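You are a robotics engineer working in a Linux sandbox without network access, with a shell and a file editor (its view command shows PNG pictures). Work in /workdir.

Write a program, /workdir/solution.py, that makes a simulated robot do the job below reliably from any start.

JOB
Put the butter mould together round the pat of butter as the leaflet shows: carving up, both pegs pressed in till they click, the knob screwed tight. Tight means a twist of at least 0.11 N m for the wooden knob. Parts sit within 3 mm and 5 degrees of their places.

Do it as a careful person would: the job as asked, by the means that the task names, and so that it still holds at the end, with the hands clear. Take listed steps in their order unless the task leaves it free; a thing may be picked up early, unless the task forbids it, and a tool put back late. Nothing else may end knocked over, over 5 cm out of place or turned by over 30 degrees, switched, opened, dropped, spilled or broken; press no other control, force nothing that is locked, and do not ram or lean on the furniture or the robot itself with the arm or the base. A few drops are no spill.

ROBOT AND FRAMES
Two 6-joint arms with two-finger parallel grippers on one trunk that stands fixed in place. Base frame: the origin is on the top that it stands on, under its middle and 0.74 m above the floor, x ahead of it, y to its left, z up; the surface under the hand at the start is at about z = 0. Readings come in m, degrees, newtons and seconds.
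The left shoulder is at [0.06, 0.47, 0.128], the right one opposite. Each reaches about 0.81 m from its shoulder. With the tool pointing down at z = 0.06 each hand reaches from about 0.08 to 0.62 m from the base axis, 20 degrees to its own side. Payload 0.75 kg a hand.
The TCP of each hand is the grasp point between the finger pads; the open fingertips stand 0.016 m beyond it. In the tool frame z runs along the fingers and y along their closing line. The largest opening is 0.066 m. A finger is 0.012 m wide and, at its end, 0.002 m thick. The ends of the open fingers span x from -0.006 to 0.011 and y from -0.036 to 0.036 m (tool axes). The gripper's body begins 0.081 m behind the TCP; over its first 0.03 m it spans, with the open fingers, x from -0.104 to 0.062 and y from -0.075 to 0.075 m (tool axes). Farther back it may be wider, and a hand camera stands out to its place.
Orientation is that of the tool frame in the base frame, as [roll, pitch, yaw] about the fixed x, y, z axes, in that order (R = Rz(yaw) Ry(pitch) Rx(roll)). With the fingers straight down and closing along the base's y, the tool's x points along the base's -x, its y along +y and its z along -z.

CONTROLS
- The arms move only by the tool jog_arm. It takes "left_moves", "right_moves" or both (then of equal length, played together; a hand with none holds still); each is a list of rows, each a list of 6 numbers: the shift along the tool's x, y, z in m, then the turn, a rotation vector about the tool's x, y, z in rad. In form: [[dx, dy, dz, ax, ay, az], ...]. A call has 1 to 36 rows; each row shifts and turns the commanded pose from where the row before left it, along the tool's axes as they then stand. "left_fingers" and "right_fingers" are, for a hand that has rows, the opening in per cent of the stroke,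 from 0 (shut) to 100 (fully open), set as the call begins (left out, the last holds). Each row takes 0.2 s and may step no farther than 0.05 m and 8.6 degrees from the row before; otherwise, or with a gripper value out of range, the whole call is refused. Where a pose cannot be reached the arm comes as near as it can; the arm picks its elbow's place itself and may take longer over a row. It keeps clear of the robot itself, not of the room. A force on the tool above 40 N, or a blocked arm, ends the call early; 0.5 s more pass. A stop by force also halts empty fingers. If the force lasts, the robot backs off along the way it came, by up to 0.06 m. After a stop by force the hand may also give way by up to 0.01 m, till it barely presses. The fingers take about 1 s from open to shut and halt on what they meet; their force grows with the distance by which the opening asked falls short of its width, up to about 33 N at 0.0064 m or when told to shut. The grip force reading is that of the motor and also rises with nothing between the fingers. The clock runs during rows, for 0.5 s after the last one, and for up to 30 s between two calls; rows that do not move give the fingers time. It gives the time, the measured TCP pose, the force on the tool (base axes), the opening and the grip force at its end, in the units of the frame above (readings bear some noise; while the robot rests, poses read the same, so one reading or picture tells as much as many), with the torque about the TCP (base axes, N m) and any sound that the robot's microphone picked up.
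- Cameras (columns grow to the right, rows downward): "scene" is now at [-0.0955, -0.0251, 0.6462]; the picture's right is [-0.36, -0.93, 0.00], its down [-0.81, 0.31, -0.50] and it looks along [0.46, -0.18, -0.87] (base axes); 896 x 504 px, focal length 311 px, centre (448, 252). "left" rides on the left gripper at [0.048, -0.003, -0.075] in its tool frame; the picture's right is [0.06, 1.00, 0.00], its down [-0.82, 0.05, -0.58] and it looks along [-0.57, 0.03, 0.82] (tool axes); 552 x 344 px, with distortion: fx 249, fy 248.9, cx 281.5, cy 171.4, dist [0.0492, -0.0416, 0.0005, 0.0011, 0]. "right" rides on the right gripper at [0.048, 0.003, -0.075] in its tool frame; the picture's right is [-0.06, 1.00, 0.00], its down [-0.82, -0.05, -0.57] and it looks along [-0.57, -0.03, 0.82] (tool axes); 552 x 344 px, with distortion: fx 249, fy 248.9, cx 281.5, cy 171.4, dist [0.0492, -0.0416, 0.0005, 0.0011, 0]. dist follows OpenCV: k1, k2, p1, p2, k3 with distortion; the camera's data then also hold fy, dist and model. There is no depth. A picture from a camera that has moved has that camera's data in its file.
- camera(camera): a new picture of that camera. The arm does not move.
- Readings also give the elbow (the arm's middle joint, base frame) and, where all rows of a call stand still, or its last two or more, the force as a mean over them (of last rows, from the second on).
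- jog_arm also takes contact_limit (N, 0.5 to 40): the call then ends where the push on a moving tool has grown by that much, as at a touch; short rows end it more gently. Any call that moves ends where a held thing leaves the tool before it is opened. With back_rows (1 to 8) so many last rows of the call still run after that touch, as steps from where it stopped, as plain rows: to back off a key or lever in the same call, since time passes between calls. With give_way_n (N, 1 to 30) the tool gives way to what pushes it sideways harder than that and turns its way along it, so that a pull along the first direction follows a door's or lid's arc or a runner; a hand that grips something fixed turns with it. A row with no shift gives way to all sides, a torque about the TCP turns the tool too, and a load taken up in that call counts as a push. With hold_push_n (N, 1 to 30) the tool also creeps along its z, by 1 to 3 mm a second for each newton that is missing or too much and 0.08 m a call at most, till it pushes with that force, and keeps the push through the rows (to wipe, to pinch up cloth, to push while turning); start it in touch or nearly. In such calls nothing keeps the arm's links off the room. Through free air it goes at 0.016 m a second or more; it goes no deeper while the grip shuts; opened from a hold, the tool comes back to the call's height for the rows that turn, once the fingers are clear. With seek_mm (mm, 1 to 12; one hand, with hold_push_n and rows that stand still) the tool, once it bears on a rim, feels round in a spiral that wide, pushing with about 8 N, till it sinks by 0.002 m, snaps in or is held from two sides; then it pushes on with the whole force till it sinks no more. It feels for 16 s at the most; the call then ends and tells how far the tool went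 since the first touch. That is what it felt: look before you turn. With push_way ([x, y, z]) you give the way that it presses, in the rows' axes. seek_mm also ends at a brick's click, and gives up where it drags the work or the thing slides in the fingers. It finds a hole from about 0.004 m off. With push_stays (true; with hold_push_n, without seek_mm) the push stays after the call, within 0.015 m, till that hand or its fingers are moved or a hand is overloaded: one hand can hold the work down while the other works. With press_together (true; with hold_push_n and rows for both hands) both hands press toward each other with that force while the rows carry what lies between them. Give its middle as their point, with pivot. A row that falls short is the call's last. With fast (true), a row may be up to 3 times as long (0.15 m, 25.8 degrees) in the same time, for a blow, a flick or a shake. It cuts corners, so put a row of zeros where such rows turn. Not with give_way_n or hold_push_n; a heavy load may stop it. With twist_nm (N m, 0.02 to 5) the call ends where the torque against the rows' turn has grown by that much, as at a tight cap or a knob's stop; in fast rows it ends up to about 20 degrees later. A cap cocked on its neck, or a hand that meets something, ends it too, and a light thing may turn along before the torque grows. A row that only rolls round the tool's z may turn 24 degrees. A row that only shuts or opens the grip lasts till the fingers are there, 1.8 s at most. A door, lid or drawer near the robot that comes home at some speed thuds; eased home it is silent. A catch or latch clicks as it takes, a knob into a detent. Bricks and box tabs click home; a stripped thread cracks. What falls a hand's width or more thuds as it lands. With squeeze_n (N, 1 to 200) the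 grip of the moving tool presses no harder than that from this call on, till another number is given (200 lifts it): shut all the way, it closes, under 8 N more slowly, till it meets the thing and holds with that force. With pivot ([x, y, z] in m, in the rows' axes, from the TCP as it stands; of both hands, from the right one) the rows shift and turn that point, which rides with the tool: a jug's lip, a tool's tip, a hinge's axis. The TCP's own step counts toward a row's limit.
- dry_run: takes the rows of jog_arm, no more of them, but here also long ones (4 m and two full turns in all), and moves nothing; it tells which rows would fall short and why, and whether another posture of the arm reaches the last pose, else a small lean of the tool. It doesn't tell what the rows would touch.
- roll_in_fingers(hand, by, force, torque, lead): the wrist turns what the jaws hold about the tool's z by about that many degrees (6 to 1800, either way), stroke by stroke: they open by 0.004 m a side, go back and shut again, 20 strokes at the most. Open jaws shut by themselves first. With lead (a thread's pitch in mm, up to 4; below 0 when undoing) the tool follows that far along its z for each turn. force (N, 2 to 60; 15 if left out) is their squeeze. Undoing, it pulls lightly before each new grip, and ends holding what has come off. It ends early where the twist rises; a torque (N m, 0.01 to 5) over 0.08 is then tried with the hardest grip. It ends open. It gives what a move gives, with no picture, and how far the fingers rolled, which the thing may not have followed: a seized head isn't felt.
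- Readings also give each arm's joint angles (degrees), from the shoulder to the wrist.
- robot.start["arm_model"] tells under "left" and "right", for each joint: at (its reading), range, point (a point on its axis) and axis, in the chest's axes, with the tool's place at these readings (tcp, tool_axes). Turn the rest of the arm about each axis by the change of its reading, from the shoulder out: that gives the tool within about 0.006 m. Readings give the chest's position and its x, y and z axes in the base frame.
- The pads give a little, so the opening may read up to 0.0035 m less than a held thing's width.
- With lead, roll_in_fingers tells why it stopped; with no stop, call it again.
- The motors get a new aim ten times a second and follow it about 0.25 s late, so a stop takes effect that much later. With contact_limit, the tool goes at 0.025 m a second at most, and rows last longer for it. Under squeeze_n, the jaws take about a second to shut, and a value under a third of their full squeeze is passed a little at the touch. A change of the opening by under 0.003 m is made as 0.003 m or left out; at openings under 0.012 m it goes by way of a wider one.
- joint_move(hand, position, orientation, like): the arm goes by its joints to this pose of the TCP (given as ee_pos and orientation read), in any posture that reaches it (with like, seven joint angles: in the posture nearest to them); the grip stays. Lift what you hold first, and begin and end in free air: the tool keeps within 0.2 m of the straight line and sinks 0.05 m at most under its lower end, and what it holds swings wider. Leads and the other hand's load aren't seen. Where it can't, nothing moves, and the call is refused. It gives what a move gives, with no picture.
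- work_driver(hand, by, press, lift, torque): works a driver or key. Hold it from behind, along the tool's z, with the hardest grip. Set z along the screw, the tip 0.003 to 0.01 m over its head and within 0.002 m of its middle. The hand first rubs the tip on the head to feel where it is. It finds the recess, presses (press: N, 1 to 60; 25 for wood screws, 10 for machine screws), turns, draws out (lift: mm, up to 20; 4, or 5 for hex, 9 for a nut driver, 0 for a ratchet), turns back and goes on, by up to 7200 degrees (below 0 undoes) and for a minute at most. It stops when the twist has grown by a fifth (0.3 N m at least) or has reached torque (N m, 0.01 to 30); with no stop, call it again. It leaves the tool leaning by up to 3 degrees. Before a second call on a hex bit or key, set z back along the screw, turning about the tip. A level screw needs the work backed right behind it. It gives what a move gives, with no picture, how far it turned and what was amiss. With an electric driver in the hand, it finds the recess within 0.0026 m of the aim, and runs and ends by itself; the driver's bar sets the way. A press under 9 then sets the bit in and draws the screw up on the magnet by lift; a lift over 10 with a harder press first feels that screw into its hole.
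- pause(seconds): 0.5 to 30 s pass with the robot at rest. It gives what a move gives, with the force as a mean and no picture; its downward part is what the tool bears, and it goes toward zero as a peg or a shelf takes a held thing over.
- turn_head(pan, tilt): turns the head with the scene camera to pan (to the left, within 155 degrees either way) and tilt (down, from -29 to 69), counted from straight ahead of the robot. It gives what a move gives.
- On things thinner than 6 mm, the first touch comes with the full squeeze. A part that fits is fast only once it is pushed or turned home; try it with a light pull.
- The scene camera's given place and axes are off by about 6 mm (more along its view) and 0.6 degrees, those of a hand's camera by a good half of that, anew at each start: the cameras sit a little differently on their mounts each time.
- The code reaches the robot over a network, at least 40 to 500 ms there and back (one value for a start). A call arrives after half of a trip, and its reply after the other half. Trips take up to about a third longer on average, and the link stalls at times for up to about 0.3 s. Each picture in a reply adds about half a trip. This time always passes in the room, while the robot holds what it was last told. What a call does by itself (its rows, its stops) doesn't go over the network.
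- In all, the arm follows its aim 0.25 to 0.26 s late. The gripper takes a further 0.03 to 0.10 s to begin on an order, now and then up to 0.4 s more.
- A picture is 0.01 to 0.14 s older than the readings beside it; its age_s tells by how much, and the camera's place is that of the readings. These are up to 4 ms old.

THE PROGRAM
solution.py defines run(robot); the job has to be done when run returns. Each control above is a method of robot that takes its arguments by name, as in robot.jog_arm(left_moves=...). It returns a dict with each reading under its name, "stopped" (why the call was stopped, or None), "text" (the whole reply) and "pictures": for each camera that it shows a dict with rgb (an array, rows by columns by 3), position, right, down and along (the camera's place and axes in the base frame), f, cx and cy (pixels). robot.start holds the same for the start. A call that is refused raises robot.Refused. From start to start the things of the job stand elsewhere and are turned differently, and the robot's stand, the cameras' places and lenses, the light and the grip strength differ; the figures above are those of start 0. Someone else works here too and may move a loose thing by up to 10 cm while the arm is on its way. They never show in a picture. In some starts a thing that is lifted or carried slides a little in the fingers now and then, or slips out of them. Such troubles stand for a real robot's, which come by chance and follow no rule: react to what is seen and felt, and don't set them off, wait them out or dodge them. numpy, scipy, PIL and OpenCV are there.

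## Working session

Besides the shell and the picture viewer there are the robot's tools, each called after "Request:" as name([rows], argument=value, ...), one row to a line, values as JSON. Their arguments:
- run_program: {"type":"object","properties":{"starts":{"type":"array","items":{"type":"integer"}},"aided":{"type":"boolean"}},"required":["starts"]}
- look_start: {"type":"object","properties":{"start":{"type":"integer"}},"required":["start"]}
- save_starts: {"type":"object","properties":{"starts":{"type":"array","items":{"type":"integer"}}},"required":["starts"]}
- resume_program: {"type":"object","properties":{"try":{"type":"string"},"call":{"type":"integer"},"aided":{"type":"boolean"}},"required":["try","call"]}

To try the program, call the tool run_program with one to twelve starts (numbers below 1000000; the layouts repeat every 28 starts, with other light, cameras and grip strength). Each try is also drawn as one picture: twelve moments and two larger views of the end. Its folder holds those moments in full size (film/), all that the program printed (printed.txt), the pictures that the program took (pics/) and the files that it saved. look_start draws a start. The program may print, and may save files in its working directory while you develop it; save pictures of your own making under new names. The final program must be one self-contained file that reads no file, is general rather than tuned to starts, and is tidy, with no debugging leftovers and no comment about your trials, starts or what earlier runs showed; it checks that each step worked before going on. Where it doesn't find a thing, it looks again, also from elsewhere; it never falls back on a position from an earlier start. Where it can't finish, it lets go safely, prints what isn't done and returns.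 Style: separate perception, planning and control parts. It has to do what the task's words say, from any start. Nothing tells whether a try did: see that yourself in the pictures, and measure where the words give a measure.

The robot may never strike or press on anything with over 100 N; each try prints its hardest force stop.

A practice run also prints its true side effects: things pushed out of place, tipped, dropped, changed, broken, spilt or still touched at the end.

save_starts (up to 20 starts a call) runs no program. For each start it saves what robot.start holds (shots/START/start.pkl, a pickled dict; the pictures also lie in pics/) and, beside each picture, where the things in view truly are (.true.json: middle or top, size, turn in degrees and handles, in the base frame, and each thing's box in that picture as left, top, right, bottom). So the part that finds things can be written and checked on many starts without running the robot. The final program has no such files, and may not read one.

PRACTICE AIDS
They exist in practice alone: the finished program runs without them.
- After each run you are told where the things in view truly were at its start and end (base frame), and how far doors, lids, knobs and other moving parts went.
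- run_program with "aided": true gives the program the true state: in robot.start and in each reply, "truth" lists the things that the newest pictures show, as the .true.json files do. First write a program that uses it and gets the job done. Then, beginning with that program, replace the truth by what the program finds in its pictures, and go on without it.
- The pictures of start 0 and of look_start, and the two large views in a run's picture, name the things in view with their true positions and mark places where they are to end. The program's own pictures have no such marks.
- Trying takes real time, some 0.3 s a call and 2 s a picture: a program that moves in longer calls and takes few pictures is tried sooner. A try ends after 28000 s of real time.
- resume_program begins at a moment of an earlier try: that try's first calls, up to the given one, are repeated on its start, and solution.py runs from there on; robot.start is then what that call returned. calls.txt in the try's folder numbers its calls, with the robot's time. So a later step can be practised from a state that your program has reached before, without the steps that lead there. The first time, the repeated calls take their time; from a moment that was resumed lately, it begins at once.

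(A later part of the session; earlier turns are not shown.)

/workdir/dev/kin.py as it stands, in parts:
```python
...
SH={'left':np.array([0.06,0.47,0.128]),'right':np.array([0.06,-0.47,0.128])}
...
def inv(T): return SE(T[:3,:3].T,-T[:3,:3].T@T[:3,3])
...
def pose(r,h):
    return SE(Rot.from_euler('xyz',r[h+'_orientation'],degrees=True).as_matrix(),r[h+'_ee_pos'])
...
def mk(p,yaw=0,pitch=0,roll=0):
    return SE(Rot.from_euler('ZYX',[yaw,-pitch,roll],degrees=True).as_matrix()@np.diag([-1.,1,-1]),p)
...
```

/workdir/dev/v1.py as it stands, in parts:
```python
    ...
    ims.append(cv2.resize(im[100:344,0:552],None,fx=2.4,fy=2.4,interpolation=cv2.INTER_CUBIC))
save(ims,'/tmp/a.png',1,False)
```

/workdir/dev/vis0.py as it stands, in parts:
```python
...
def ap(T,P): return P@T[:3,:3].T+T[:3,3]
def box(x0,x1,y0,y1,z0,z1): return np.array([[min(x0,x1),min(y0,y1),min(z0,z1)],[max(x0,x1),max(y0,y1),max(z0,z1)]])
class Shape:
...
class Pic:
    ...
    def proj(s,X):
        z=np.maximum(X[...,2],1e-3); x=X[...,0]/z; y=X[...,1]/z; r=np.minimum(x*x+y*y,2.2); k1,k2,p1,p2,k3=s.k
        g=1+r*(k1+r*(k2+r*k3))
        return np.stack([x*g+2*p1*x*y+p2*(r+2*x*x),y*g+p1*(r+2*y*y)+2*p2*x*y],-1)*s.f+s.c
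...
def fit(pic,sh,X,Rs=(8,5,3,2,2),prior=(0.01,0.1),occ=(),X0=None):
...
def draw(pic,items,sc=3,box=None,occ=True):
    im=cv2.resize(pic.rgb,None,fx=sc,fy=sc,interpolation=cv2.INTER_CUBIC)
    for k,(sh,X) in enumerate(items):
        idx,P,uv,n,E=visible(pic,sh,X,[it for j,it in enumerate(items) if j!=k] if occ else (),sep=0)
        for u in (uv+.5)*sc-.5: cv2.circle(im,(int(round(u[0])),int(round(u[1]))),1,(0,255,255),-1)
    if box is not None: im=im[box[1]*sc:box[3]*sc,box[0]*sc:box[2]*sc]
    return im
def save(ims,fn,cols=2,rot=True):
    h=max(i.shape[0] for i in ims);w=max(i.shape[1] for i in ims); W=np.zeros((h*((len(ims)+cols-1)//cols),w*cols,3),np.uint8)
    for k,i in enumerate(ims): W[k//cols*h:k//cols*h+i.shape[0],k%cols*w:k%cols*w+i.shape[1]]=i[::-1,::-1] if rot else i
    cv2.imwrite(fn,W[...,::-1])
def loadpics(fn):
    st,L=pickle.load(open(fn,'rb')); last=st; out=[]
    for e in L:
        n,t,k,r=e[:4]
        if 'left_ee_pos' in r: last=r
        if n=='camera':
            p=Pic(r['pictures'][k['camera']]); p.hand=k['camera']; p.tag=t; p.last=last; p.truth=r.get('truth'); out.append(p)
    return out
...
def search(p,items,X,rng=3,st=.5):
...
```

View /workdir/runs/009_start28/pics/005_scene.png

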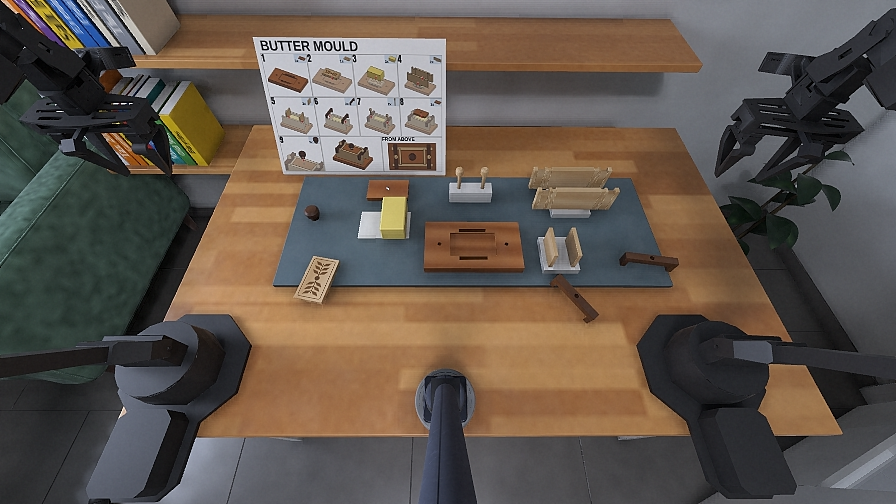

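Request:
run_program(starts=[30,37,38,39,41,43,45,46,48,50,51,52], aided=true)

```text
start 30: the program ran to its end; ended at 9 s after 4 calls; force stops 0; side effects: none; picture: runs/010_start30/film.png
truly, at the start (base frame, m): butter mould base middle [0.255, 0.034, 0.022], turned -90.0 degrees; carved print block middle [0.212, 0.266, 0.018], turned 29.0 degrees; butter pat middle [0.383, -0.053, 0.032], turned -15.0 degrees; grooved side board middle [0.363, -0.201, 0.052], turned -90.0 degrees; grooved side board middle [0.427, -0.201, 0.052], turned -90.0 degrees; end board middle [0.235, -0.127, 0.043], turned -90.0 degrees; end board middle [0.235, -0.175, 0.043], turned -90.0 degrees; clamp yoke middle [0.138, -0.03, 0.023], turned -137.0 degrees; clamp yoke middle [0.123, -0.195, 0.023], turned 53.0 degrees; press plate middle [0.336, 0.238, 0.024], turned 53.0 degrees; locking peg middle [0.405, 0.062, 0.06], turned -90.0 degrees; locking peg middle [0.405, 0.006, 0.06], turned -90.0 degrees; wooden knob middle [0.405, 0.362, 0.028], turned -38.0 degrees; work board middle [0.32, 0.034, 0.024], turned -90.0 degrees; butter mould leaflet middle [0.601, 0.306, 0.133], turned -90.0 degrees
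truly, at the end (base frame, m): butter mould base middle [0.255, 0.034, 0.022], turned -90.0 degrees; carved print block middle [0.212, 0.266, 0.018], turned 29.0 degrees; butter pat middle [0.383, -0.053, 0.032], turned -15.0 degrees; grooved side board middle [0.363, -0.201, 0.052], turned -90.0 degrees; grooved side board middle [0.427, -0.201, 0.052], turned -90.0 degrees; end board middle [0.235, -0.127, 0.043], turned -90.0 degrees; end board middle [0.235, -0.175, 0.043], turned -90.0 degrees; clamp yoke middle [0.138, -0.03, 0.023], turned -137.0 degrees; clamp yoke middle [0.123, -0.195, 0.023], turned 53.0 degrees; press plate middle [0.336, 0.238, 0.024], turned 53.0 degrees; locking peg middle [0.405, 0.062, 0.06], turned -90.0 degrees; locking peg middle [0.405, 0.006, 0.06], turned -90.0 degrees; wooden knob middle [0.405, 0.362, 0.028], turned -38.0 degrees; butter mould leaflet middle [0.601, 0.306, 0.133], turned -90.0 degrees

start 37: the program ran to its end; ended at 9 s after 4 calls; force stops 0; side effects: none; picture: runs/010_start37/film.png
truly, at the start (base frame, m): butter mould base middle [0.313, -0.079, 0.022], turned -11.0 degrees; carved print block middle [0.195, 0.176, 0.014], turned -55.0 degrees; butter pat middle [0.372, 0.075, 0.034], turned -78.0 degrees; grooved side board middle [0.423, -0.295, 0.052], turned -90.0 degrees; grooved side board middle [0.487, -0.295, 0.052], turned -90.0 degrees; end board middle [0.295, -0.221, 0.043], turned -90.0 degrees; end board middle [0.295, -0.269, 0.043], turned -90.0 degrees; clamp yoke middle [0.297, -0.386, 0.029], turned 70.0 degrees; clamp yoke middle [0.186, -0.27, 0.017], turned -159.0 degrees; press plate middle [0.479, 0.074, 0.022], turned -28.0 degrees;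 locking peg middle [0.465, -0.032, 0.06], turned -90.0 degrees; locking peg middle [0.465, -0.088, 0.06], turned -90.0 degrees; wooden knob middle [0.357, 0.355, 0.028], turned 21.0 degrees; work board middle [0.38, -0.06, 0.024], turned -90.0 degrees; butter mould leaflet middle [0.65, 0.201, 0.133], turned -91.0 degrees
truly, at the end (base frame, m): butter mould base middle [0.313, -0.079, 0.022], turned -11.0 degrees; carved print block middle [0.195, 0.176, 0.014], turned -55.0 degrees; butter pat middle [0.372, 0.075, 0.034], turned -78.0 degrees; grooved side board middle [0.423, -0.295, 0.052], turned -90.0 degrees; grooved side board middle [0.487, -0.295, 0.052], turned -90.0 degrees; end board middle [0.295, -0.221, 0.043], turned -90.0 degrees; end board middle [0.295, -0.269, 0.043], turned -90.0 degrees; clamp yoke middle [0.297, -0.386, 0.029], turned 70.0 degrees; clamp yoke middle [0.186, -0.27, 0.017], turned -159.0 degrees; press plate middle [0.479, 0.074, 0.022], turned -28.0 degrees; locking peg middle [0.465, -0.032, 0.06], turned -90.0 degrees; locking peg middle [0.465, -0.088, 0.06], turned -90.0 degrees; wooden knob middle [0.357, 0.355, 0.028], turned 21.0 degrees

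start 38: the program ran to its end; ended at 9 s after 4 calls; force stops 0; side effects: none; picture: runs/010_start38/film.png
truly, at the start (base frame, m): butter mould base middle [0.313, -0.041, 0.022], turned -19.0 degrees; carved print block middle [0.288, 0.377, 0.018], turned -53.0 degrees; butter pat middle [0.375, 0.184, 0.034], turned -91.0 degrees; grooved side board middle [0.414, -0.251, 0.052], turned -91.0 degrees; grooved side board middle [0.478, -0.252, 0.052], turned -91.0 degrees; end board middle [0.287, -0.176, 0.043], turned -91.0 degrees; end board middle [0.286, -0.224, 0.043], turned -91.0 degrees; clamp yoke middle [0.267, -0.42, 0.023], turned 54.0 degrees; clamp yoke middle [0.219, -0.202, 0.029], turned -2.0 degrees; press plate middle [0.475, 0.183, 0.022], turned -91.0 degrees; locking peg middle [0.459, 0.012, 0.06], turned -91.0 degrees; locking peg middle [0.458, -0.044, 0.06], turned -91.0 degrees; wooden knob middle [0.358, 0.283, 0.028], turned 72.0 degrees; work board middle [0.373, -0.016, 0.024], turned -91.0 degrees; butter mould leaflet middle [0.645, 0.26, 0.133], turned -90.0 degrees
truly, at the end (base frame, m): butter mould base middle [0.313, -0.041, 0.022], turned -19.0 degrees; carved print block middle [0.288, 0.377, 0.018], turned -53.0 degrees; butter pat middle [0.375, 0.184, 0.034], turned -91.0 degrees; grooved side board middle [0.414, -0.251, 0.052], turned -91.0 degrees; grooved side board middle [0.478, -0.252, 0.052], turned -91.0 degrees; end board middle [0.287, -0.176, 0.043], turned -91.0 degrees; end board middle [0.286, -0.224, 0.043], turned -91.0 degrees; clamp yoke middle [0.267, -0.42, 0.023], turned 54.0 degrees; clamp yoke middle [0.219, -0.202, 0.029], turned -2.0 degrees; press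 plate middle [0.475, 0.183, 0.022], turned -91.0 degrees; locking peg middle [0.459, 0.012, 0.06], turned -91.0 degrees; locking peg middle [0.458, -0.044, 0.06], turned -91.0 degrees; wooden knob middle [0.358, 0.283, 0.028], turned 72.0 degrees; butter mould leaflet middle [0.645, 0.26, 0.133], turned -90.0 degrees

start 39: the program ran to its end; ended at 8 s after 4 calls; force stops 0; side effects: none; picture: runs/010_start39/film.png
truly, at the start (base frame, m): butter mould base middle [0.255, -0.072, 0.022], turned -89.0 degrees; carved print block middle [0.15, 0.222, 0.015], turned 74.0 degrees; butter pat middle [0.318, 0.128, 0.034], turned -89.0 degrees; grooved side board middle [0.366, -0.306, 0.052], turned -89.0 degrees; grooved side board middle [0.43, -0.306, 0.052], turned -89.0 degrees; end board middle [0.237, -0.234, 0.043], turned -89.0 degrees; end board middle [0.238, -0.282, 0.043], turned -89.0 degrees; clamp yoke middle [0.211, -0.391, 0.029], turned 71.0 degrees; clamp yoke middle [0.134, -0.302, 0.008], turned -159.0 degrees; press plate middle [0.419, 0.107, 0.022], turned 117.0 degrees; locking peg middle [0.405, -0.043, 0.06], turned -89.0 degrees; locking peg middle [0.406, -0.099, 0.06], turned -89.0 degrees; wooden knob middle [0.335, 0.28, 0.028], turned 160.0 degrees; work board middle [0.32, -0.072, 0.024], turned -89.0 degrees; butter mould leaflet middle [0.595, 0.21, 0.133], turned -90.0 degrees
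truly, at the end (base frame, m): butter mould base middle [0.255, -0.072, 0.022], turned -89.0 degrees; carved print block middle [0.15, 0.222, 0.015], turned 74.0 degrees; butter pat middle [0.318, 0.128, 0.034], turned -89.0 degrees; grooved side board middle [0.366, -0.306, 0.052], turned -89.0 degrees; grooved side board middle [0.43, -0.306, 0.052], turned -89.0 degrees; end board middle [0.237, -0.234, 0.043], turned -89.0 degrees; end board middle [0.238, -0.282, 0.043], turned -89.0 degrees; clamp yoke middle [0.211, -0.391, 0.029], turned 71.0 degrees; clamp yoke middle [0.134, -0.302, 0.008], turned -159.0 degrees; press plate middle [0.419, 0.107, 0.022], turned 117.0 degrees; locking peg middle [0.405, -0.043, 0.06], turned -89.0 degrees; locking peg middle [0.406, -0.099, 0.06], turned -89.0 degrees; wooden knob middle [0.335, 0.28, 0.028], turned 160.0 degrees; butter mould leaflet middle [0.595, 0.21, 0.133], turned -90.0 degrees

start 41: the program ran to its end; ended at 10 s after 4 calls; force stops 0; side effects: none; picture: runs/010_start41/film.png
truly, at the start (base frame, m): butter mould base middle [0.315, 0.003, 0.022], turned 1.0 degrees; carved print block middle [0.212, 0.2, 0.016], turned -166.0 degrees; butter pat middle [0.343, 0.12, 0.033], turned 5.0 degrees; grooved side board middle [0.423, -0.245, 0.052], turned -90.0 degrees; grooved side board middle [0.487, -0.245, 0.052], turned -90.0 degrees; end board middle [0.295, -0.171, 0.043], turned -90.0 degrees; end board middle [0.295, -0.219, 0.043], turned -90.0 degrees; clamp yoke middle [0.221, -0.369, 0.023], turned -12.0 degrees; clamp yoke middle [0.184, -0.177, 0.023], turned -111.0 degrees; press plate middle [0.48, 0.19, 0.022], turned -90.0 degrees; locking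 peg middle [0.465, 0.018, 0.06], turned -90.0 degrees; locking peg middle [0.465, -0.038, 0.06], turned -90.0 degrees; wooden knob middle [0.307, 0.252, 0.028], turned -147.0 degrees; work board middle [0.38, -0.01, 0.024], turned -90.0 degrees; butter mould leaflet middle [0.645, 0.26, 0.133], turned -90.0 degrees
truly, at the end (base frame, m): butter mould base middle [0.315, 0.003, 0.022], turned 1.0 degrees; carved print block middle [0.212, 0.2, 0.016], turned -166.0 degrees; butter pat middle [0.343, 0.12, 0.033], turned 5.0 degrees; grooved side board middle [0.423, -0.245, 0.052], turned -90.0 degrees; grooved side board middle [0.487, -0.245, 0.052], turned -90.0 degrees; end board middle [0.295, -0.171, 0.043], turned -90.0 degrees; end board middle [0.295, -0.219, 0.043], turned -90.0 degrees; clamp yoke middle [0.221, -0.369, 0.023], turned -12.0 degrees; clamp yoke middle [0.184, -0.177, 0.023], turned -111.0 degrees; press plate middle [0.48, 0.19, 0.022], turned -90.0 degrees; locking peg middle [0.465, 0.018, 0.06], turned -90.0 degrees; locking peg middle [0.465, -0.038, 0.06], turned -90.0 degrees; wooden knob middle [0.307, 0.252, 0.028], turned -147.0 degrees; butter mould leaflet middle [0.645, 0.26, 0.133], turned -90.0 degrees

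start 43: the program ran to its end; ended at 9 s after 4 calls; force stops 0; side effects: none; picture: runs/010_start43/film.png
truly, at the start (base frame, m): butter mould base middle [0.31, -0.045, 0.022], turned -90.0 degrees; carved print block middle [0.233, 0.231, 0.018], turned -121.0 degrees; butter pat middle [0.377, 0.155, 0.034], turned -90.0 degrees; grooved side board middle [0.417, -0.28, 0.052], turned -90.0 degrees; grooved side board middle [0.481, -0.281, 0.052], turned -90.0 degrees; end board middle [0.29, -0.206, 0.043], turned -90.0 degrees; end board middle [0.289, -0.254, 0.043], turned -90.0 degrees; clamp yoke middle [0.195, -0.366, 0.023], turned -115.0 degrees; clamp yoke middle [0.169, -0.111, 0.008], turned -48.0 degrees; press plate middle [0.473, 0.119, 0.022], turned 127.0 degrees; locking peg middle [0.461, -0.018, 0.06], turned -90.0 degrees; locking peg middle [0.46, -0.074, 0.06], turned -90.0 degrees; wooden knob middle [0.337, 0.245, 0.028], turned -94.0 degrees; work board middle [0.375, -0.045, 0.024], turned -90.0 degrees; butter mould leaflet middle [0.645, 0.21, 0.133], turned -90.0 degrees
truly, at the end (base frame, m): butter mould base middle [0.31, -0.045, 0.022], turned -90.0 degrees; carved print block middle [0.233, 0.231, 0.018], turned -121.0 degrees; butter pat middle [0.377, 0.155, 0.034], turned -90.0 degrees; grooved side board middle [0.417, -0.28, 0.052], turned -90.0 degrees; grooved side board middle [0.481, -0.281, 0.052], turned -90.0 degrees; end board middle [0.29, -0.206, 0.043], turned -90.0 degrees; end board middle [0.289, -0.254, 0.043], turned -90.0 degrees; clamp yoke middle [0.195, -0.366, 0.023], turned -115.0 degrees; clamp yoke middle [0.169, -0.111, 0.008], turned -48.0 degrees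; press plate middle [0.473, 0.119, 0.022], turned 127.0 degrees; locking peg middle [0.461, -0.018, 0.06], turned -90.0 degrees; locking peg middle [0.46, -0.074, 0.06], turned -90.0 degrees; wooden knob middle [0.337, 0.245, 0.028], turned -94.0 degrees

start 45: the program ran to its end; ended at 8 s after 4 calls; force stops 0; side effects: none; picture: runs/010_start45/film.png
truly, at the start (base frame, m): butter mould base middle [0.315, 0.083, 0.022], turned 18.0 degrees; carved print block middle [0.11, 0.188, 0.006], turned 23.0 degrees; butter pat middle [0.38, 0.24, 0.034], turned -90.0 degrees; grooved side board middle [0.423, -0.195, 0.052], turned -90.0 degrees; grooved side board middle [0.487, -0.195, 0.052], turned -90.0 degrees; end board middle [0.295, -0.121, 0.043], turned -90.0 degrees; end board middle [0.295, -0.169, 0.043], turned -90.0 degrees; clamp yoke middle [0.193, -0.228, 0.023], turned 124.0 degrees; clamp yoke middle [0.25, -0.344, 0.023], turned 171.0 degrees; press plate middle [0.48, 0.24, 0.022], turned -90.0 degrees; locking peg middle [0.465, 0.068, 0.06], turned -90.0 degrees; locking peg middle [0.465, 0.012, 0.06], turned -90.0 degrees; wooden knob middle [0.371, 0.35, 0.028], turned -117.0 degrees; work board middle [0.38, 0.04, 0.024], turned -90.0 degrees; butter mould leaflet middle [0.645, 0.31, 0.133], turned -90.0 degrees
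truly, at the end (base frame, m): butter mould base middle [0.315, 0.083, 0.022], turned 18.0 degrees; carved print block middle [0.11, 0.188, 0.006], turned 23.0 degrees; butter pat middle [0.38, 0.24, 0.034], turned -90.0 degrees; grooved side board middle [0.423, -0.195, 0.052], turned -90.0 degrees; grooved side board middle [0.487, -0.195, 0.052], turned -90.0 degrees; end board middle [0.295, -0.121, 0.043], turned -90.0 degrees; end board middle [0.295, -0.169, 0.043], turned -90.0 degrees; clamp yoke middle [0.193, -0.228, 0.023], turned 124.0 degrees; clamp yoke middle [0.25, -0.344, 0.023], turned 171.0 degrees; press plate middle [0.48, 0.24, 0.022], turned -90.0 degrees; locking peg middle [0.465, 0.068, 0.06], turned -90.0 degrees; locking peg middle [0.465, 0.012, 0.06], turned -90.0 degrees; wooden knob middle [0.371, 0.35, 0.028], turned -117.0 degrees; butter mould leaflet middle [0.645, 0.31, 0.133], turned -90.0 degrees

start 46: the program ran to its end; ended at 8 s after 4 calls; force stops 0; side effects: none; picture: runs/010_start46/film.png
truly, at the start (base frame, m): butter mould base middle [0.265, -0.01, 0.022], turned -90.0 degrees; carved print block middle [0.152, 0.213, 0.014], turned -49.0 degrees; butter pat middle [0.279, 0.206, 0.034], turned -4.0 degrees; grooved side board middle [0.373, -0.245, 0.052], turned -90.0 degrees; grooved side board middle [0.437, -0.245, 0.052], turned -90.0 degrees; end board middle [0.245, -0.171, 0.043], turned -90.0 degrees; end board middle [0.245, -0.219, 0.043], turned -90.0 degrees; clamp yoke middle [0.142, -0.297, 0.008], turned -166.0 degrees; clamp yoke middle [0.243, -0.365, 0.029], turned 151.0 degrees; press plate middle [0.433, 0.149, 0.022], turned 179.0 degrees; locking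 peg middle [0.415, 0.018, 0.06], turned -90.0 degrees; locking peg middle [0.415, -0.038, 0.06], turned -90.0 degrees; wooden knob middle [0.279, 0.336, 0.028], turned -173.0 degrees; work board middle [0.33, -0.01, 0.024], turned -90.0 degrees; butter mould leaflet middle [0.595, 0.26, 0.133], turned -90.0 degrees
truly, at the end (base frame, m): butter mould base middle [0.265, -0.01, 0.022], turned -90.0 degrees; carved print block middle [0.152, 0.213, 0.014], turned -49.0 degrees; butter pat middle [0.279, 0.206, 0.034], turned -4.0 degrees; grooved side board middle [0.373, -0.245, 0.052], turned -90.0 degrees; grooved side board middle [0.437, -0.245, 0.052], turned -90.0 degrees; end board middle [0.245, -0.171, 0.043], turned -90.0 degrees; end board middle [0.245, -0.219, 0.043], turned -90.0 degrees; clamp yoke middle [0.142, -0.297, 0.008], turned -166.0 degrees; clamp yoke middle [0.243, -0.365, 0.029], turned 151.0 degrees; press plate middle [0.433, 0.149, 0.022], turned 179.0 degrees; locking peg middle [0.415, 0.018, 0.06], turned -90.0 degrees; locking peg middle [0.415, -0.038, 0.06], turned -90.0 degrees; wooden knob middle [0.279, 0.336, 0.028], turned -173.0 degrees; butter mould leaflet middle [0.595, 0.26, 0.133], turned -90.0 degrees

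start 48: the program ran to its end; ended at 8 s after 4 calls; force stops 0; side effects: none; picture: runs/010_start48/film.png
truly, at the start (base frame, m): butter mould base middle [0.286, -0.052, 0.022], turned -48.0 degrees; carved print block middle [0.246, 0.267, 0.018], turned -70.0 degrees; butter pat middle [0.366, 0.125, 0.034], turned -92.0 degrees; grooved side board middle [0.396, -0.312, 0.052], turned -92.0 degrees; grooved side board middle [0.46, -0.314, 0.052], turned -92.0 degrees; end board middle [0.27, -0.234, 0.043], turned -92.0 degrees; end board middle [0.269, -0.282, 0.043], turned -92.0 degrees; clamp yoke middle [0.147, -0.302, 0.008], turned -48.0 degrees; clamp yoke middle [0.225, -0.459, 0.023], turned -165.0 degrees; press plate middle [0.463, 0.136, 0.022], turned -151.0 degrees; locking peg middle [0.446, -0.05, 0.06], turned -92.0 degrees; locking peg middle [0.444, -0.106, 0.06], turned -92.0 degrees; wooden knob middle [0.335, 0.313, 0.028], turned -165.0 degrees; work board middle [0.36, -0.075, 0.024], turned -92.0 degrees; butter mould leaflet middle [0.645, 0.21, 0.133], turned -90.0 degrees
truly, at the end (base frame, m): butter mould base middle [0.286, -0.052, 0.022], turned -48.0 degrees; carved print block middle [0.246, 0.267, 0.018], turned -70.0 degrees; butter pat middle [0.366, 0.125, 0.034], turned -92.0 degrees; grooved side board middle [0.396, -0.312, 0.052], turned -92.0 degrees; grooved side board middle [0.46, -0.314, 0.052], turned -92.0 degrees; end board middle [0.27, -0.234, 0.043], turned -92.0 degrees; end board middle [0.269, -0.282, 0.043], turned -92.0 degrees; clamp yoke middle [0.147, -0.302, 0.008], turned -48.0 degrees; clamp yoke middle [0.225, -0.459, 0.023], turned -165.0 degrees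; press plate middle [0.463, 0.136, 0.022], turned -151.0 degrees; locking peg middle [0.446, -0.05, 0.06], turned -92.0 degrees; locking peg middle [0.444, -0.106, 0.06], turned -92.0 degrees; wooden knob middle [0.335, 0.313, 0.028], turned -165.0 degrees

start 50: the program ran to its end; ended at 10 s after 4 calls; force stops 0; side effects: none; picture: runs/010_start50/film.png
truly, at the start (base frame, m): butter mould base middle [0.312, -0.037, 0.022], turned 93.0 degrees; carved print block middle [0.201, 0.162, 0.012], turned -91.0 degrees; butter pat middle [0.364, 0.155, 0.034], turned -68.0 degrees; grooved side board middle [0.423, -0.295, 0.052], turned -90.0 degrees; grooved side board middle [0.487, -0.295, 0.052], turned -90.0 degrees; end board middle [0.295, -0.221, 0.043], turned -90.0 degrees; end board middle [0.295, -0.269, 0.043], turned -90.0 degrees; clamp yoke middle [0.202, -0.217, 0.017], turned 164.0 degrees; clamp yoke middle [0.214, -0.451, 0.008], turned -158.0 degrees; press plate middle [0.48, 0.14, 0.022], turned -90.0 degrees; locking peg middle [0.465, -0.032, 0.06], turned -90.0 degrees; locking peg middle [0.465, -0.088, 0.06], turned -90.0 degrees; wooden knob middle [0.306, 0.327, 0.028], turned 86.0 degrees; work board middle [0.38, -0.06, 0.024], turned -90.0 degrees; butter mould leaflet middle [0.645, 0.21, 0.133], turned -90.0 degrees
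truly, at the end (base frame, m): butter mould base middle [0.312, -0.037, 0.022], turned 93.0 degrees; carved print block middle [0.201, 0.162, 0.012], turned -91.0 degrees; butter pat middle [0.364, 0.155, 0.034], turned -68.0 degrees; grooved side board middle [0.423, -0.295, 0.052], turned -90.0 degrees; grooved side board middle [0.487, -0.295, 0.052], turned -90.0 degrees; end board middle [0.295, -0.221, 0.043], turned -90.0 degrees; end board middle [0.295, -0.269, 0.043], turned -90.0 degrees; clamp yoke middle [0.202, -0.217, 0.017], turned 164.0 degrees; clamp yoke middle [0.214, -0.451, 0.008], turned -158.0 degrees; press plate middle [0.48, 0.14, 0.022], turned -90.0 degrees; locking peg middle [0.465, -0.032, 0.06], turned -90.0 degrees; locking peg middle [0.465, -0.088, 0.06], turned -90.0 degrees; wooden knob middle [0.306, 0.327, 0.028], turned 86.0 degrees

start 51: the program ran to its end; ended at 8 s after 4 calls; force stops 0; side effects: none; picture: runs/010_start51/film.png
truly, at the start (base frame, m): butter mould base middle [0.306, -0.104, 0.022], turned 169.0 degrees; carved print block middle [0.254, 0.173, 0.018], turned -46.0 degrees; butter pat middle [0.38, 0.14, 0.034], turned -90.0 degrees; grooved side board middle [0.423, -0.295, 0.052], turned -90.0 degrees; grooved side board middle [0.487, -0.295, 0.052], turned -90.0 degrees; end board middle [0.295, -0.221, 0.043], turned -90.0 degrees; end board middle [0.295, -0.269, 0.043], turned -90.0 degrees; clamp yoke middle [0.224, -0.368, 0.023], turned -72.0 degrees; clamp yoke middle [0.279, -0.477, 0.023], turned 163.0 degrees; press plate middle [0.484, 0.09, 0.022], turned -101.0 degrees; locking peg middle [0.465, -0.032, 0.06], turned -90.0 degrees; locking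 peg middle [0.465, -0.088, 0.06], turned -90.0 degrees; wooden knob middle [0.318, 0.347, 0.028], turned 161.0 degrees; work board middle [0.38, -0.06, 0.024], turned -90.0 degrees; butter mould leaflet middle [0.645, 0.21, 0.133], turned -90.0 degrees
truly, at the end (base frame, m): butter mould base middle [0.306, -0.104, 0.022], turned 169.0 degrees; carved print block middle [0.254, 0.173, 0.018], turned -46.0 degrees; butter pat middle [0.38, 0.14, 0.034], turned -90.0 degrees; grooved side board middle [0.423, -0.295, 0.052], turned -90.0 degrees; grooved side board middle [0.487, -0.295, 0.052], turned -90.0 degrees; end board middle [0.295, -0.221, 0.043], turned -90.0 degrees; end board middle [0.295, -0.269, 0.043], turned -90.0 degrees; clamp yoke middle [0.224, -0.368, 0.023], turned -72.0 degrees; clamp yoke middle [0.279, -0.477, 0.023], turned 163.0 degrees; press plate middle [0.484, 0.09, 0.022], turned -101.0 degrees; locking peg middle [0.465, -0.032, 0.06], turned -90.0 degrees; locking peg middle [0.465, -0.088, 0.06], turned -90.0 degrees; wooden knob middle [0.318, 0.347, 0.028], turned 161.0 degrees

start 52: the program ran to its end; ended at 8 s after 4 calls; force stops 0; side effects: none; picture: runs/010_start52/film.png
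truly, at the start (base frame, m): butter mould base middle [0.315, 0.09, 0.022], turned -90.0 degrees; carved print block middle [0.217, 0.341, 0.016], turned -107.0 degrees; butter pat middle [0.528, 0.037, 0.032], turned 80.0 degrees; grooved side board middle [0.423, -0.145, 0.052], turned -90.0 degrees; grooved side board middle [0.487, -0.145, 0.052], turned -90.0 degrees; end board middle [0.295, -0.071, 0.043], turned -90.0 degrees; end board middle [0.295, -0.119, 0.043], turned -90.0 degrees; clamp yoke middle [0.191, 0.006, 0.017], turned 172.0 degrees; clamp yoke middle [0.28, -0.351, 0.008], turned 94.0 degrees; press plate middle [0.48, 0.29, 0.022], turned -90.0 degrees; locking peg middle [0.465, 0.118, 0.06], turned -90.0 degrees; locking peg middle [0.465, 0.062, 0.06], turned -90.0 degrees; wooden knob middle [0.358, 0.481, 0.028], turned 157.0 degrees; work board middle [0.38, 0.09, 0.024], turned -90.0 degrees; butter mould leaflet middle [0.645, 0.36, 0.133], turned -90.0 degrees
truly, at the end (base frame, m): butter mould base middle [0.315, 0.09, 0.022], turned -90.0 degrees; carved print block middle [0.217, 0.341, 0.016], turned -107.0 degrees; butter pat middle [0.528, 0.037, 0.032], turned 80.0 degrees; grooved side board middle [0.423, -0.145, 0.052], turned -90.0 degrees; grooved side board middle [0.487, -0.145, 0.052], turned -90.0 degrees; end board middle [0.295, -0.071, 0.043], turned -90.0 degrees; end board middle [0.295, -0.119, 0.043], turned -90.0 degrees; clamp yoke middle [0.191, 0.006, 0.017], turned 172.0 degrees; clamp yoke middle [0.28, -0.351, 0.008], turned 94.0 degrees; press plate middle [0.48, 0.29, 0.022], turned -90.0 degrees; locking peg middle [0.465, 0.118, 0.06], turned -90.0 degrees; locking peg middle [0.465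, 0.062, 0.06], turned -90.0 degrees; wooden knob middle [0.358, 0.481, 0.028], turned 157.0 degrees; butter mould leaflet middle [0.645, 0.36, 0.133], turned -90.0 degrees
```

```bash
cd /workdir/dev; cat > v2.py <<'E'
from vis0 import *
import glob
ims=[]
for f in sorted(glob.glob('../runs/010_*/log.pkl')):
    p=loadpics(f)[0]
    # rectified to z=.012
    ys=np.linspace(.55,-.55,500); xs=np.linspace(.62,.05,259)
    P=np.stack(np.broadcast_arrays(xs[:,None],ys[None],0.012),-1); uv=p.proj(ap(inv(p.T),P)).astype(np.float32)
    im=cv2.remap(p.rgb,uv[...,0],uv[...,1],cv2.INTER_CUBIC); cv2.putText(im,f.split('/')[2][9:]+' f%d'%p.f[0],(5,15),0,.5,(255,255,0),1); ims.append(im)
save(ims,'/tmp/a.png',3,False)
E
python v2.py
```

```text
(no output)
```

View /tmp/a.png

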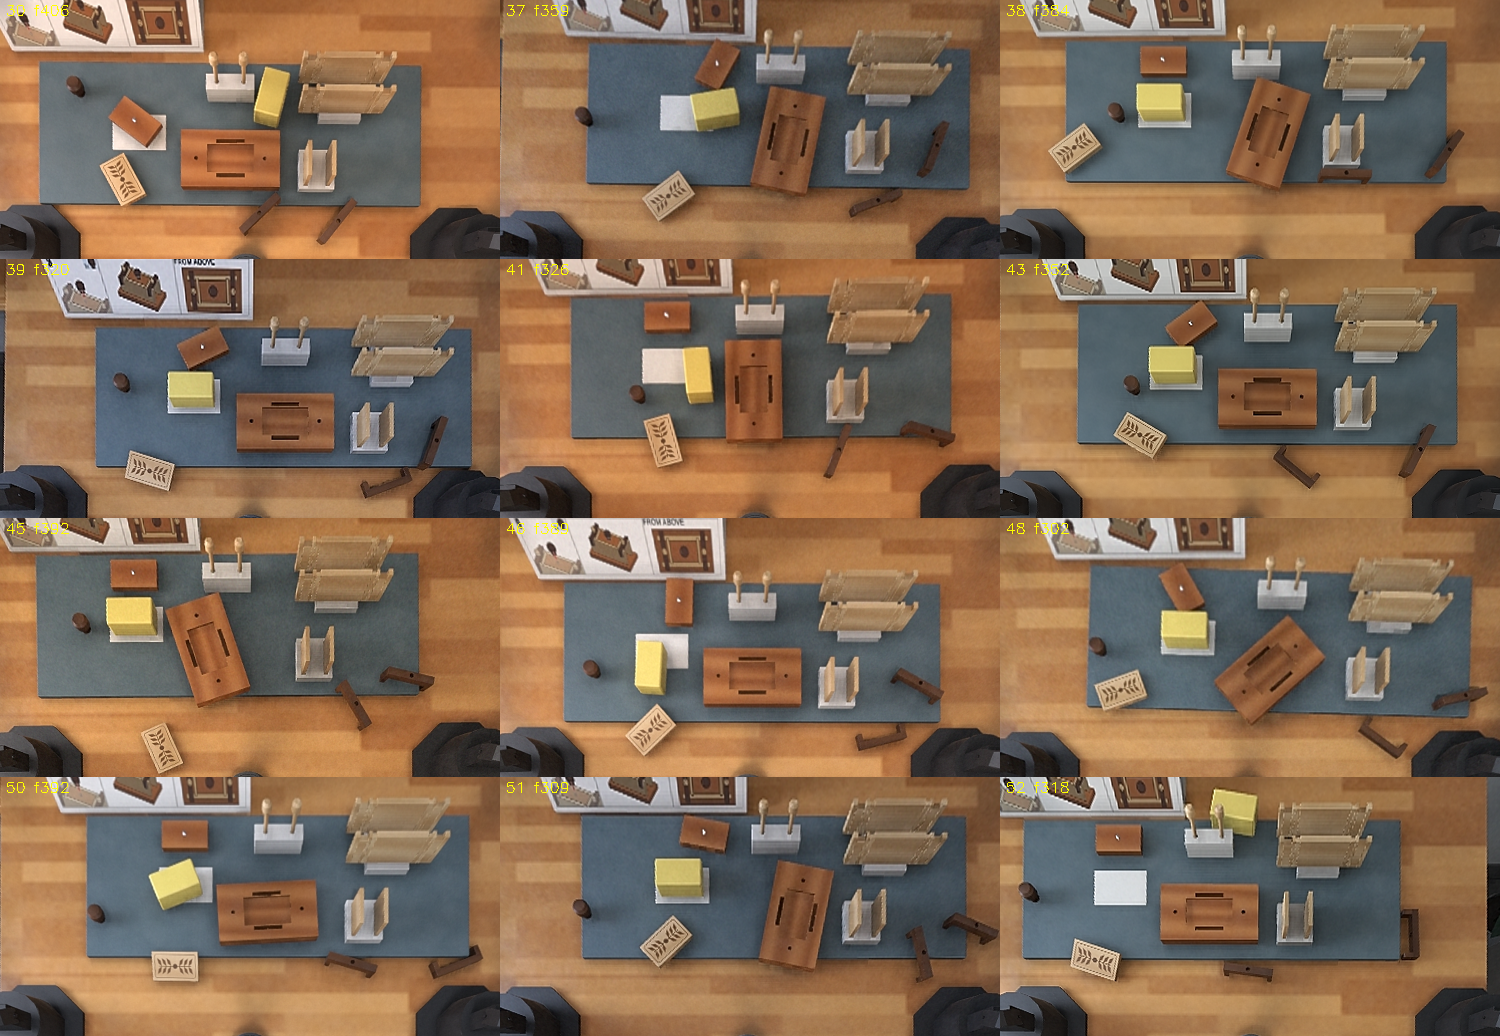

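```bash
cd /workdir/dev; cat > v3.py <<'E'
from vis0 import *
import glob
pics=[p for p in loadpics('../runs/006_start1/log.pkl') if p.tag.startswith('hand')]
print([(p.hand,p.tag) for p in pics])
ims=[]
for p in pics[:6]:
    im=(255*(p.rgb/255.)**0.55).astype(np.uint8)
    for h in SH:
        if h==p.hand: continue
        X=inv(p.T)@pose(p.last,h); print(p.hand,h,inv(X)[:3,3])
    ims.append(im if p.hand!='scene' else cv2.resize(im,(552,310)))
save(ims,'/tmp/a.png',3,False)
E
python v3.py
```

```text
[('left', 'hand'), ('left', 'hand'), ('left', 'hand')]
left right [ 0.      0.2396 -0.0626]
left right [-0.2384  0.0033 -0.0729]
left right [-0.0047 -0.2388 -0.0715]
```

```bash
cd /workdir/dev; cat > v3.py <<'E'
from vis0 import *
pics=[p for p in loadpics('../runs/006_start1/log.pkl') if p.tag.startswith('hand')]
B=[box(-.036,.036,-.075,.075,-.081,-.105),box(-.104,-.03,-.022,.022,-.081,-.128),box(-.025,.025,-.035,.035,-.105,-.2)]
sh=Shape(lines=[s for b in B for s in Shape([b]).segs])
v=pickle.load(open('fing.pkl','rb'))[0]
ims=[]
for p in pics:
    op=p.last['right_opening']
    A,Bb,C,D=v[0:3],v[3:6],np.r_[v[6:8],-0.04],np.r_[v[8:10],-0.015]
    fl=[np.array([a*[1,s,1]+[0,s*op/2,0],b*[1,s,1]+[0,s*op/2,0]]) for s in (1,-1) for a,b in ((A,Bb),(Bb,C),(A,D))]
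    f=Shape(lines=fl)
    X=inv(p.T)@pose(p.last,'right'); X=search(p,[(f,np.eye(4))],X,rng=10,st=.5)
    X,sc,_=fit(p,f,X); print(sc)
    p.rgb=(255*(p.rgb/255.)**0.5).astype(np.uint8)
    ims.append(draw(p,[(f,X),(sh,X)],2,occ=False)[:,200:900])
save(ims,'/tmp/a.png',3,False)
E
python v3.py
```

```text
0.6329070220153084
0.49026834908956896
0.7271310867908113
```

View /tmp/a.png

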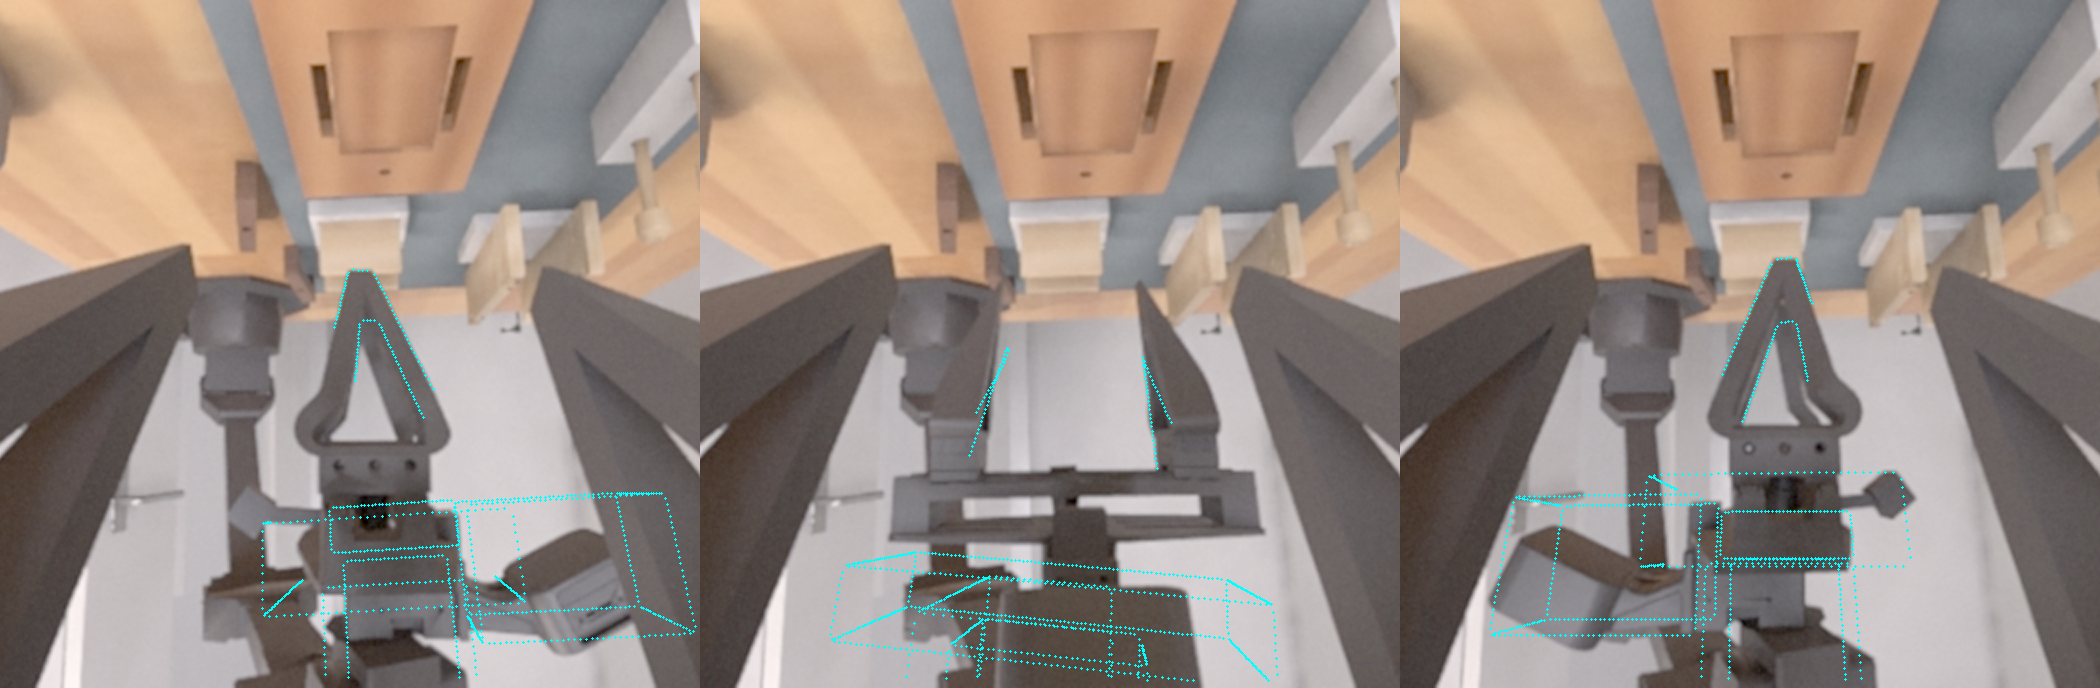

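```bash
cd /workdir/dev
cat > v4.py <<'E'
from vis0 import *
pics=loadpics('../runs/005_start0/log.pkl'); print([(i,p.tag) for i,p in enumerate(pics)][30:]); T0=pickle.load(open('T0.pkl','rb'))
ims=[]
for i,P,w in ((31,[.235,.264,.024],80),(34,[.401,.306,.03],40),(35,[.401,.306,.03],40),(36,[.401,.306,.03],40),(37,[.385,.116,.04],80),(38,[.385,.116,.04],80),(39,[.385,.116,.04],80),(40,[.48,.14,.025],40)):
    p=pics[i]; c=p.proj(ap(inv(T0[i]),np.array([P])))[0]
    ims.append(cv2.resize(cv2.getRectSubPix(p.rgb,(2*w,2*w),tuple(c)),(380,380),interpolation=cv2.INTER_CUBIC))
save(ims,'/tmp/a.png',4,True)
E
python v4.py
```

```text
[(30, 'yoke'), (31, 'block'), (32, 'block'), (33, 'block'), (34, 'knob'), (35, 'knob'), (36, 'knob'), (37, 'plate'), (38, 'plate'), (39, 'plate'), (40, 'butter'), (41, 'butter'), (42, 'base'), (43, 'base'), (44, '')]
```

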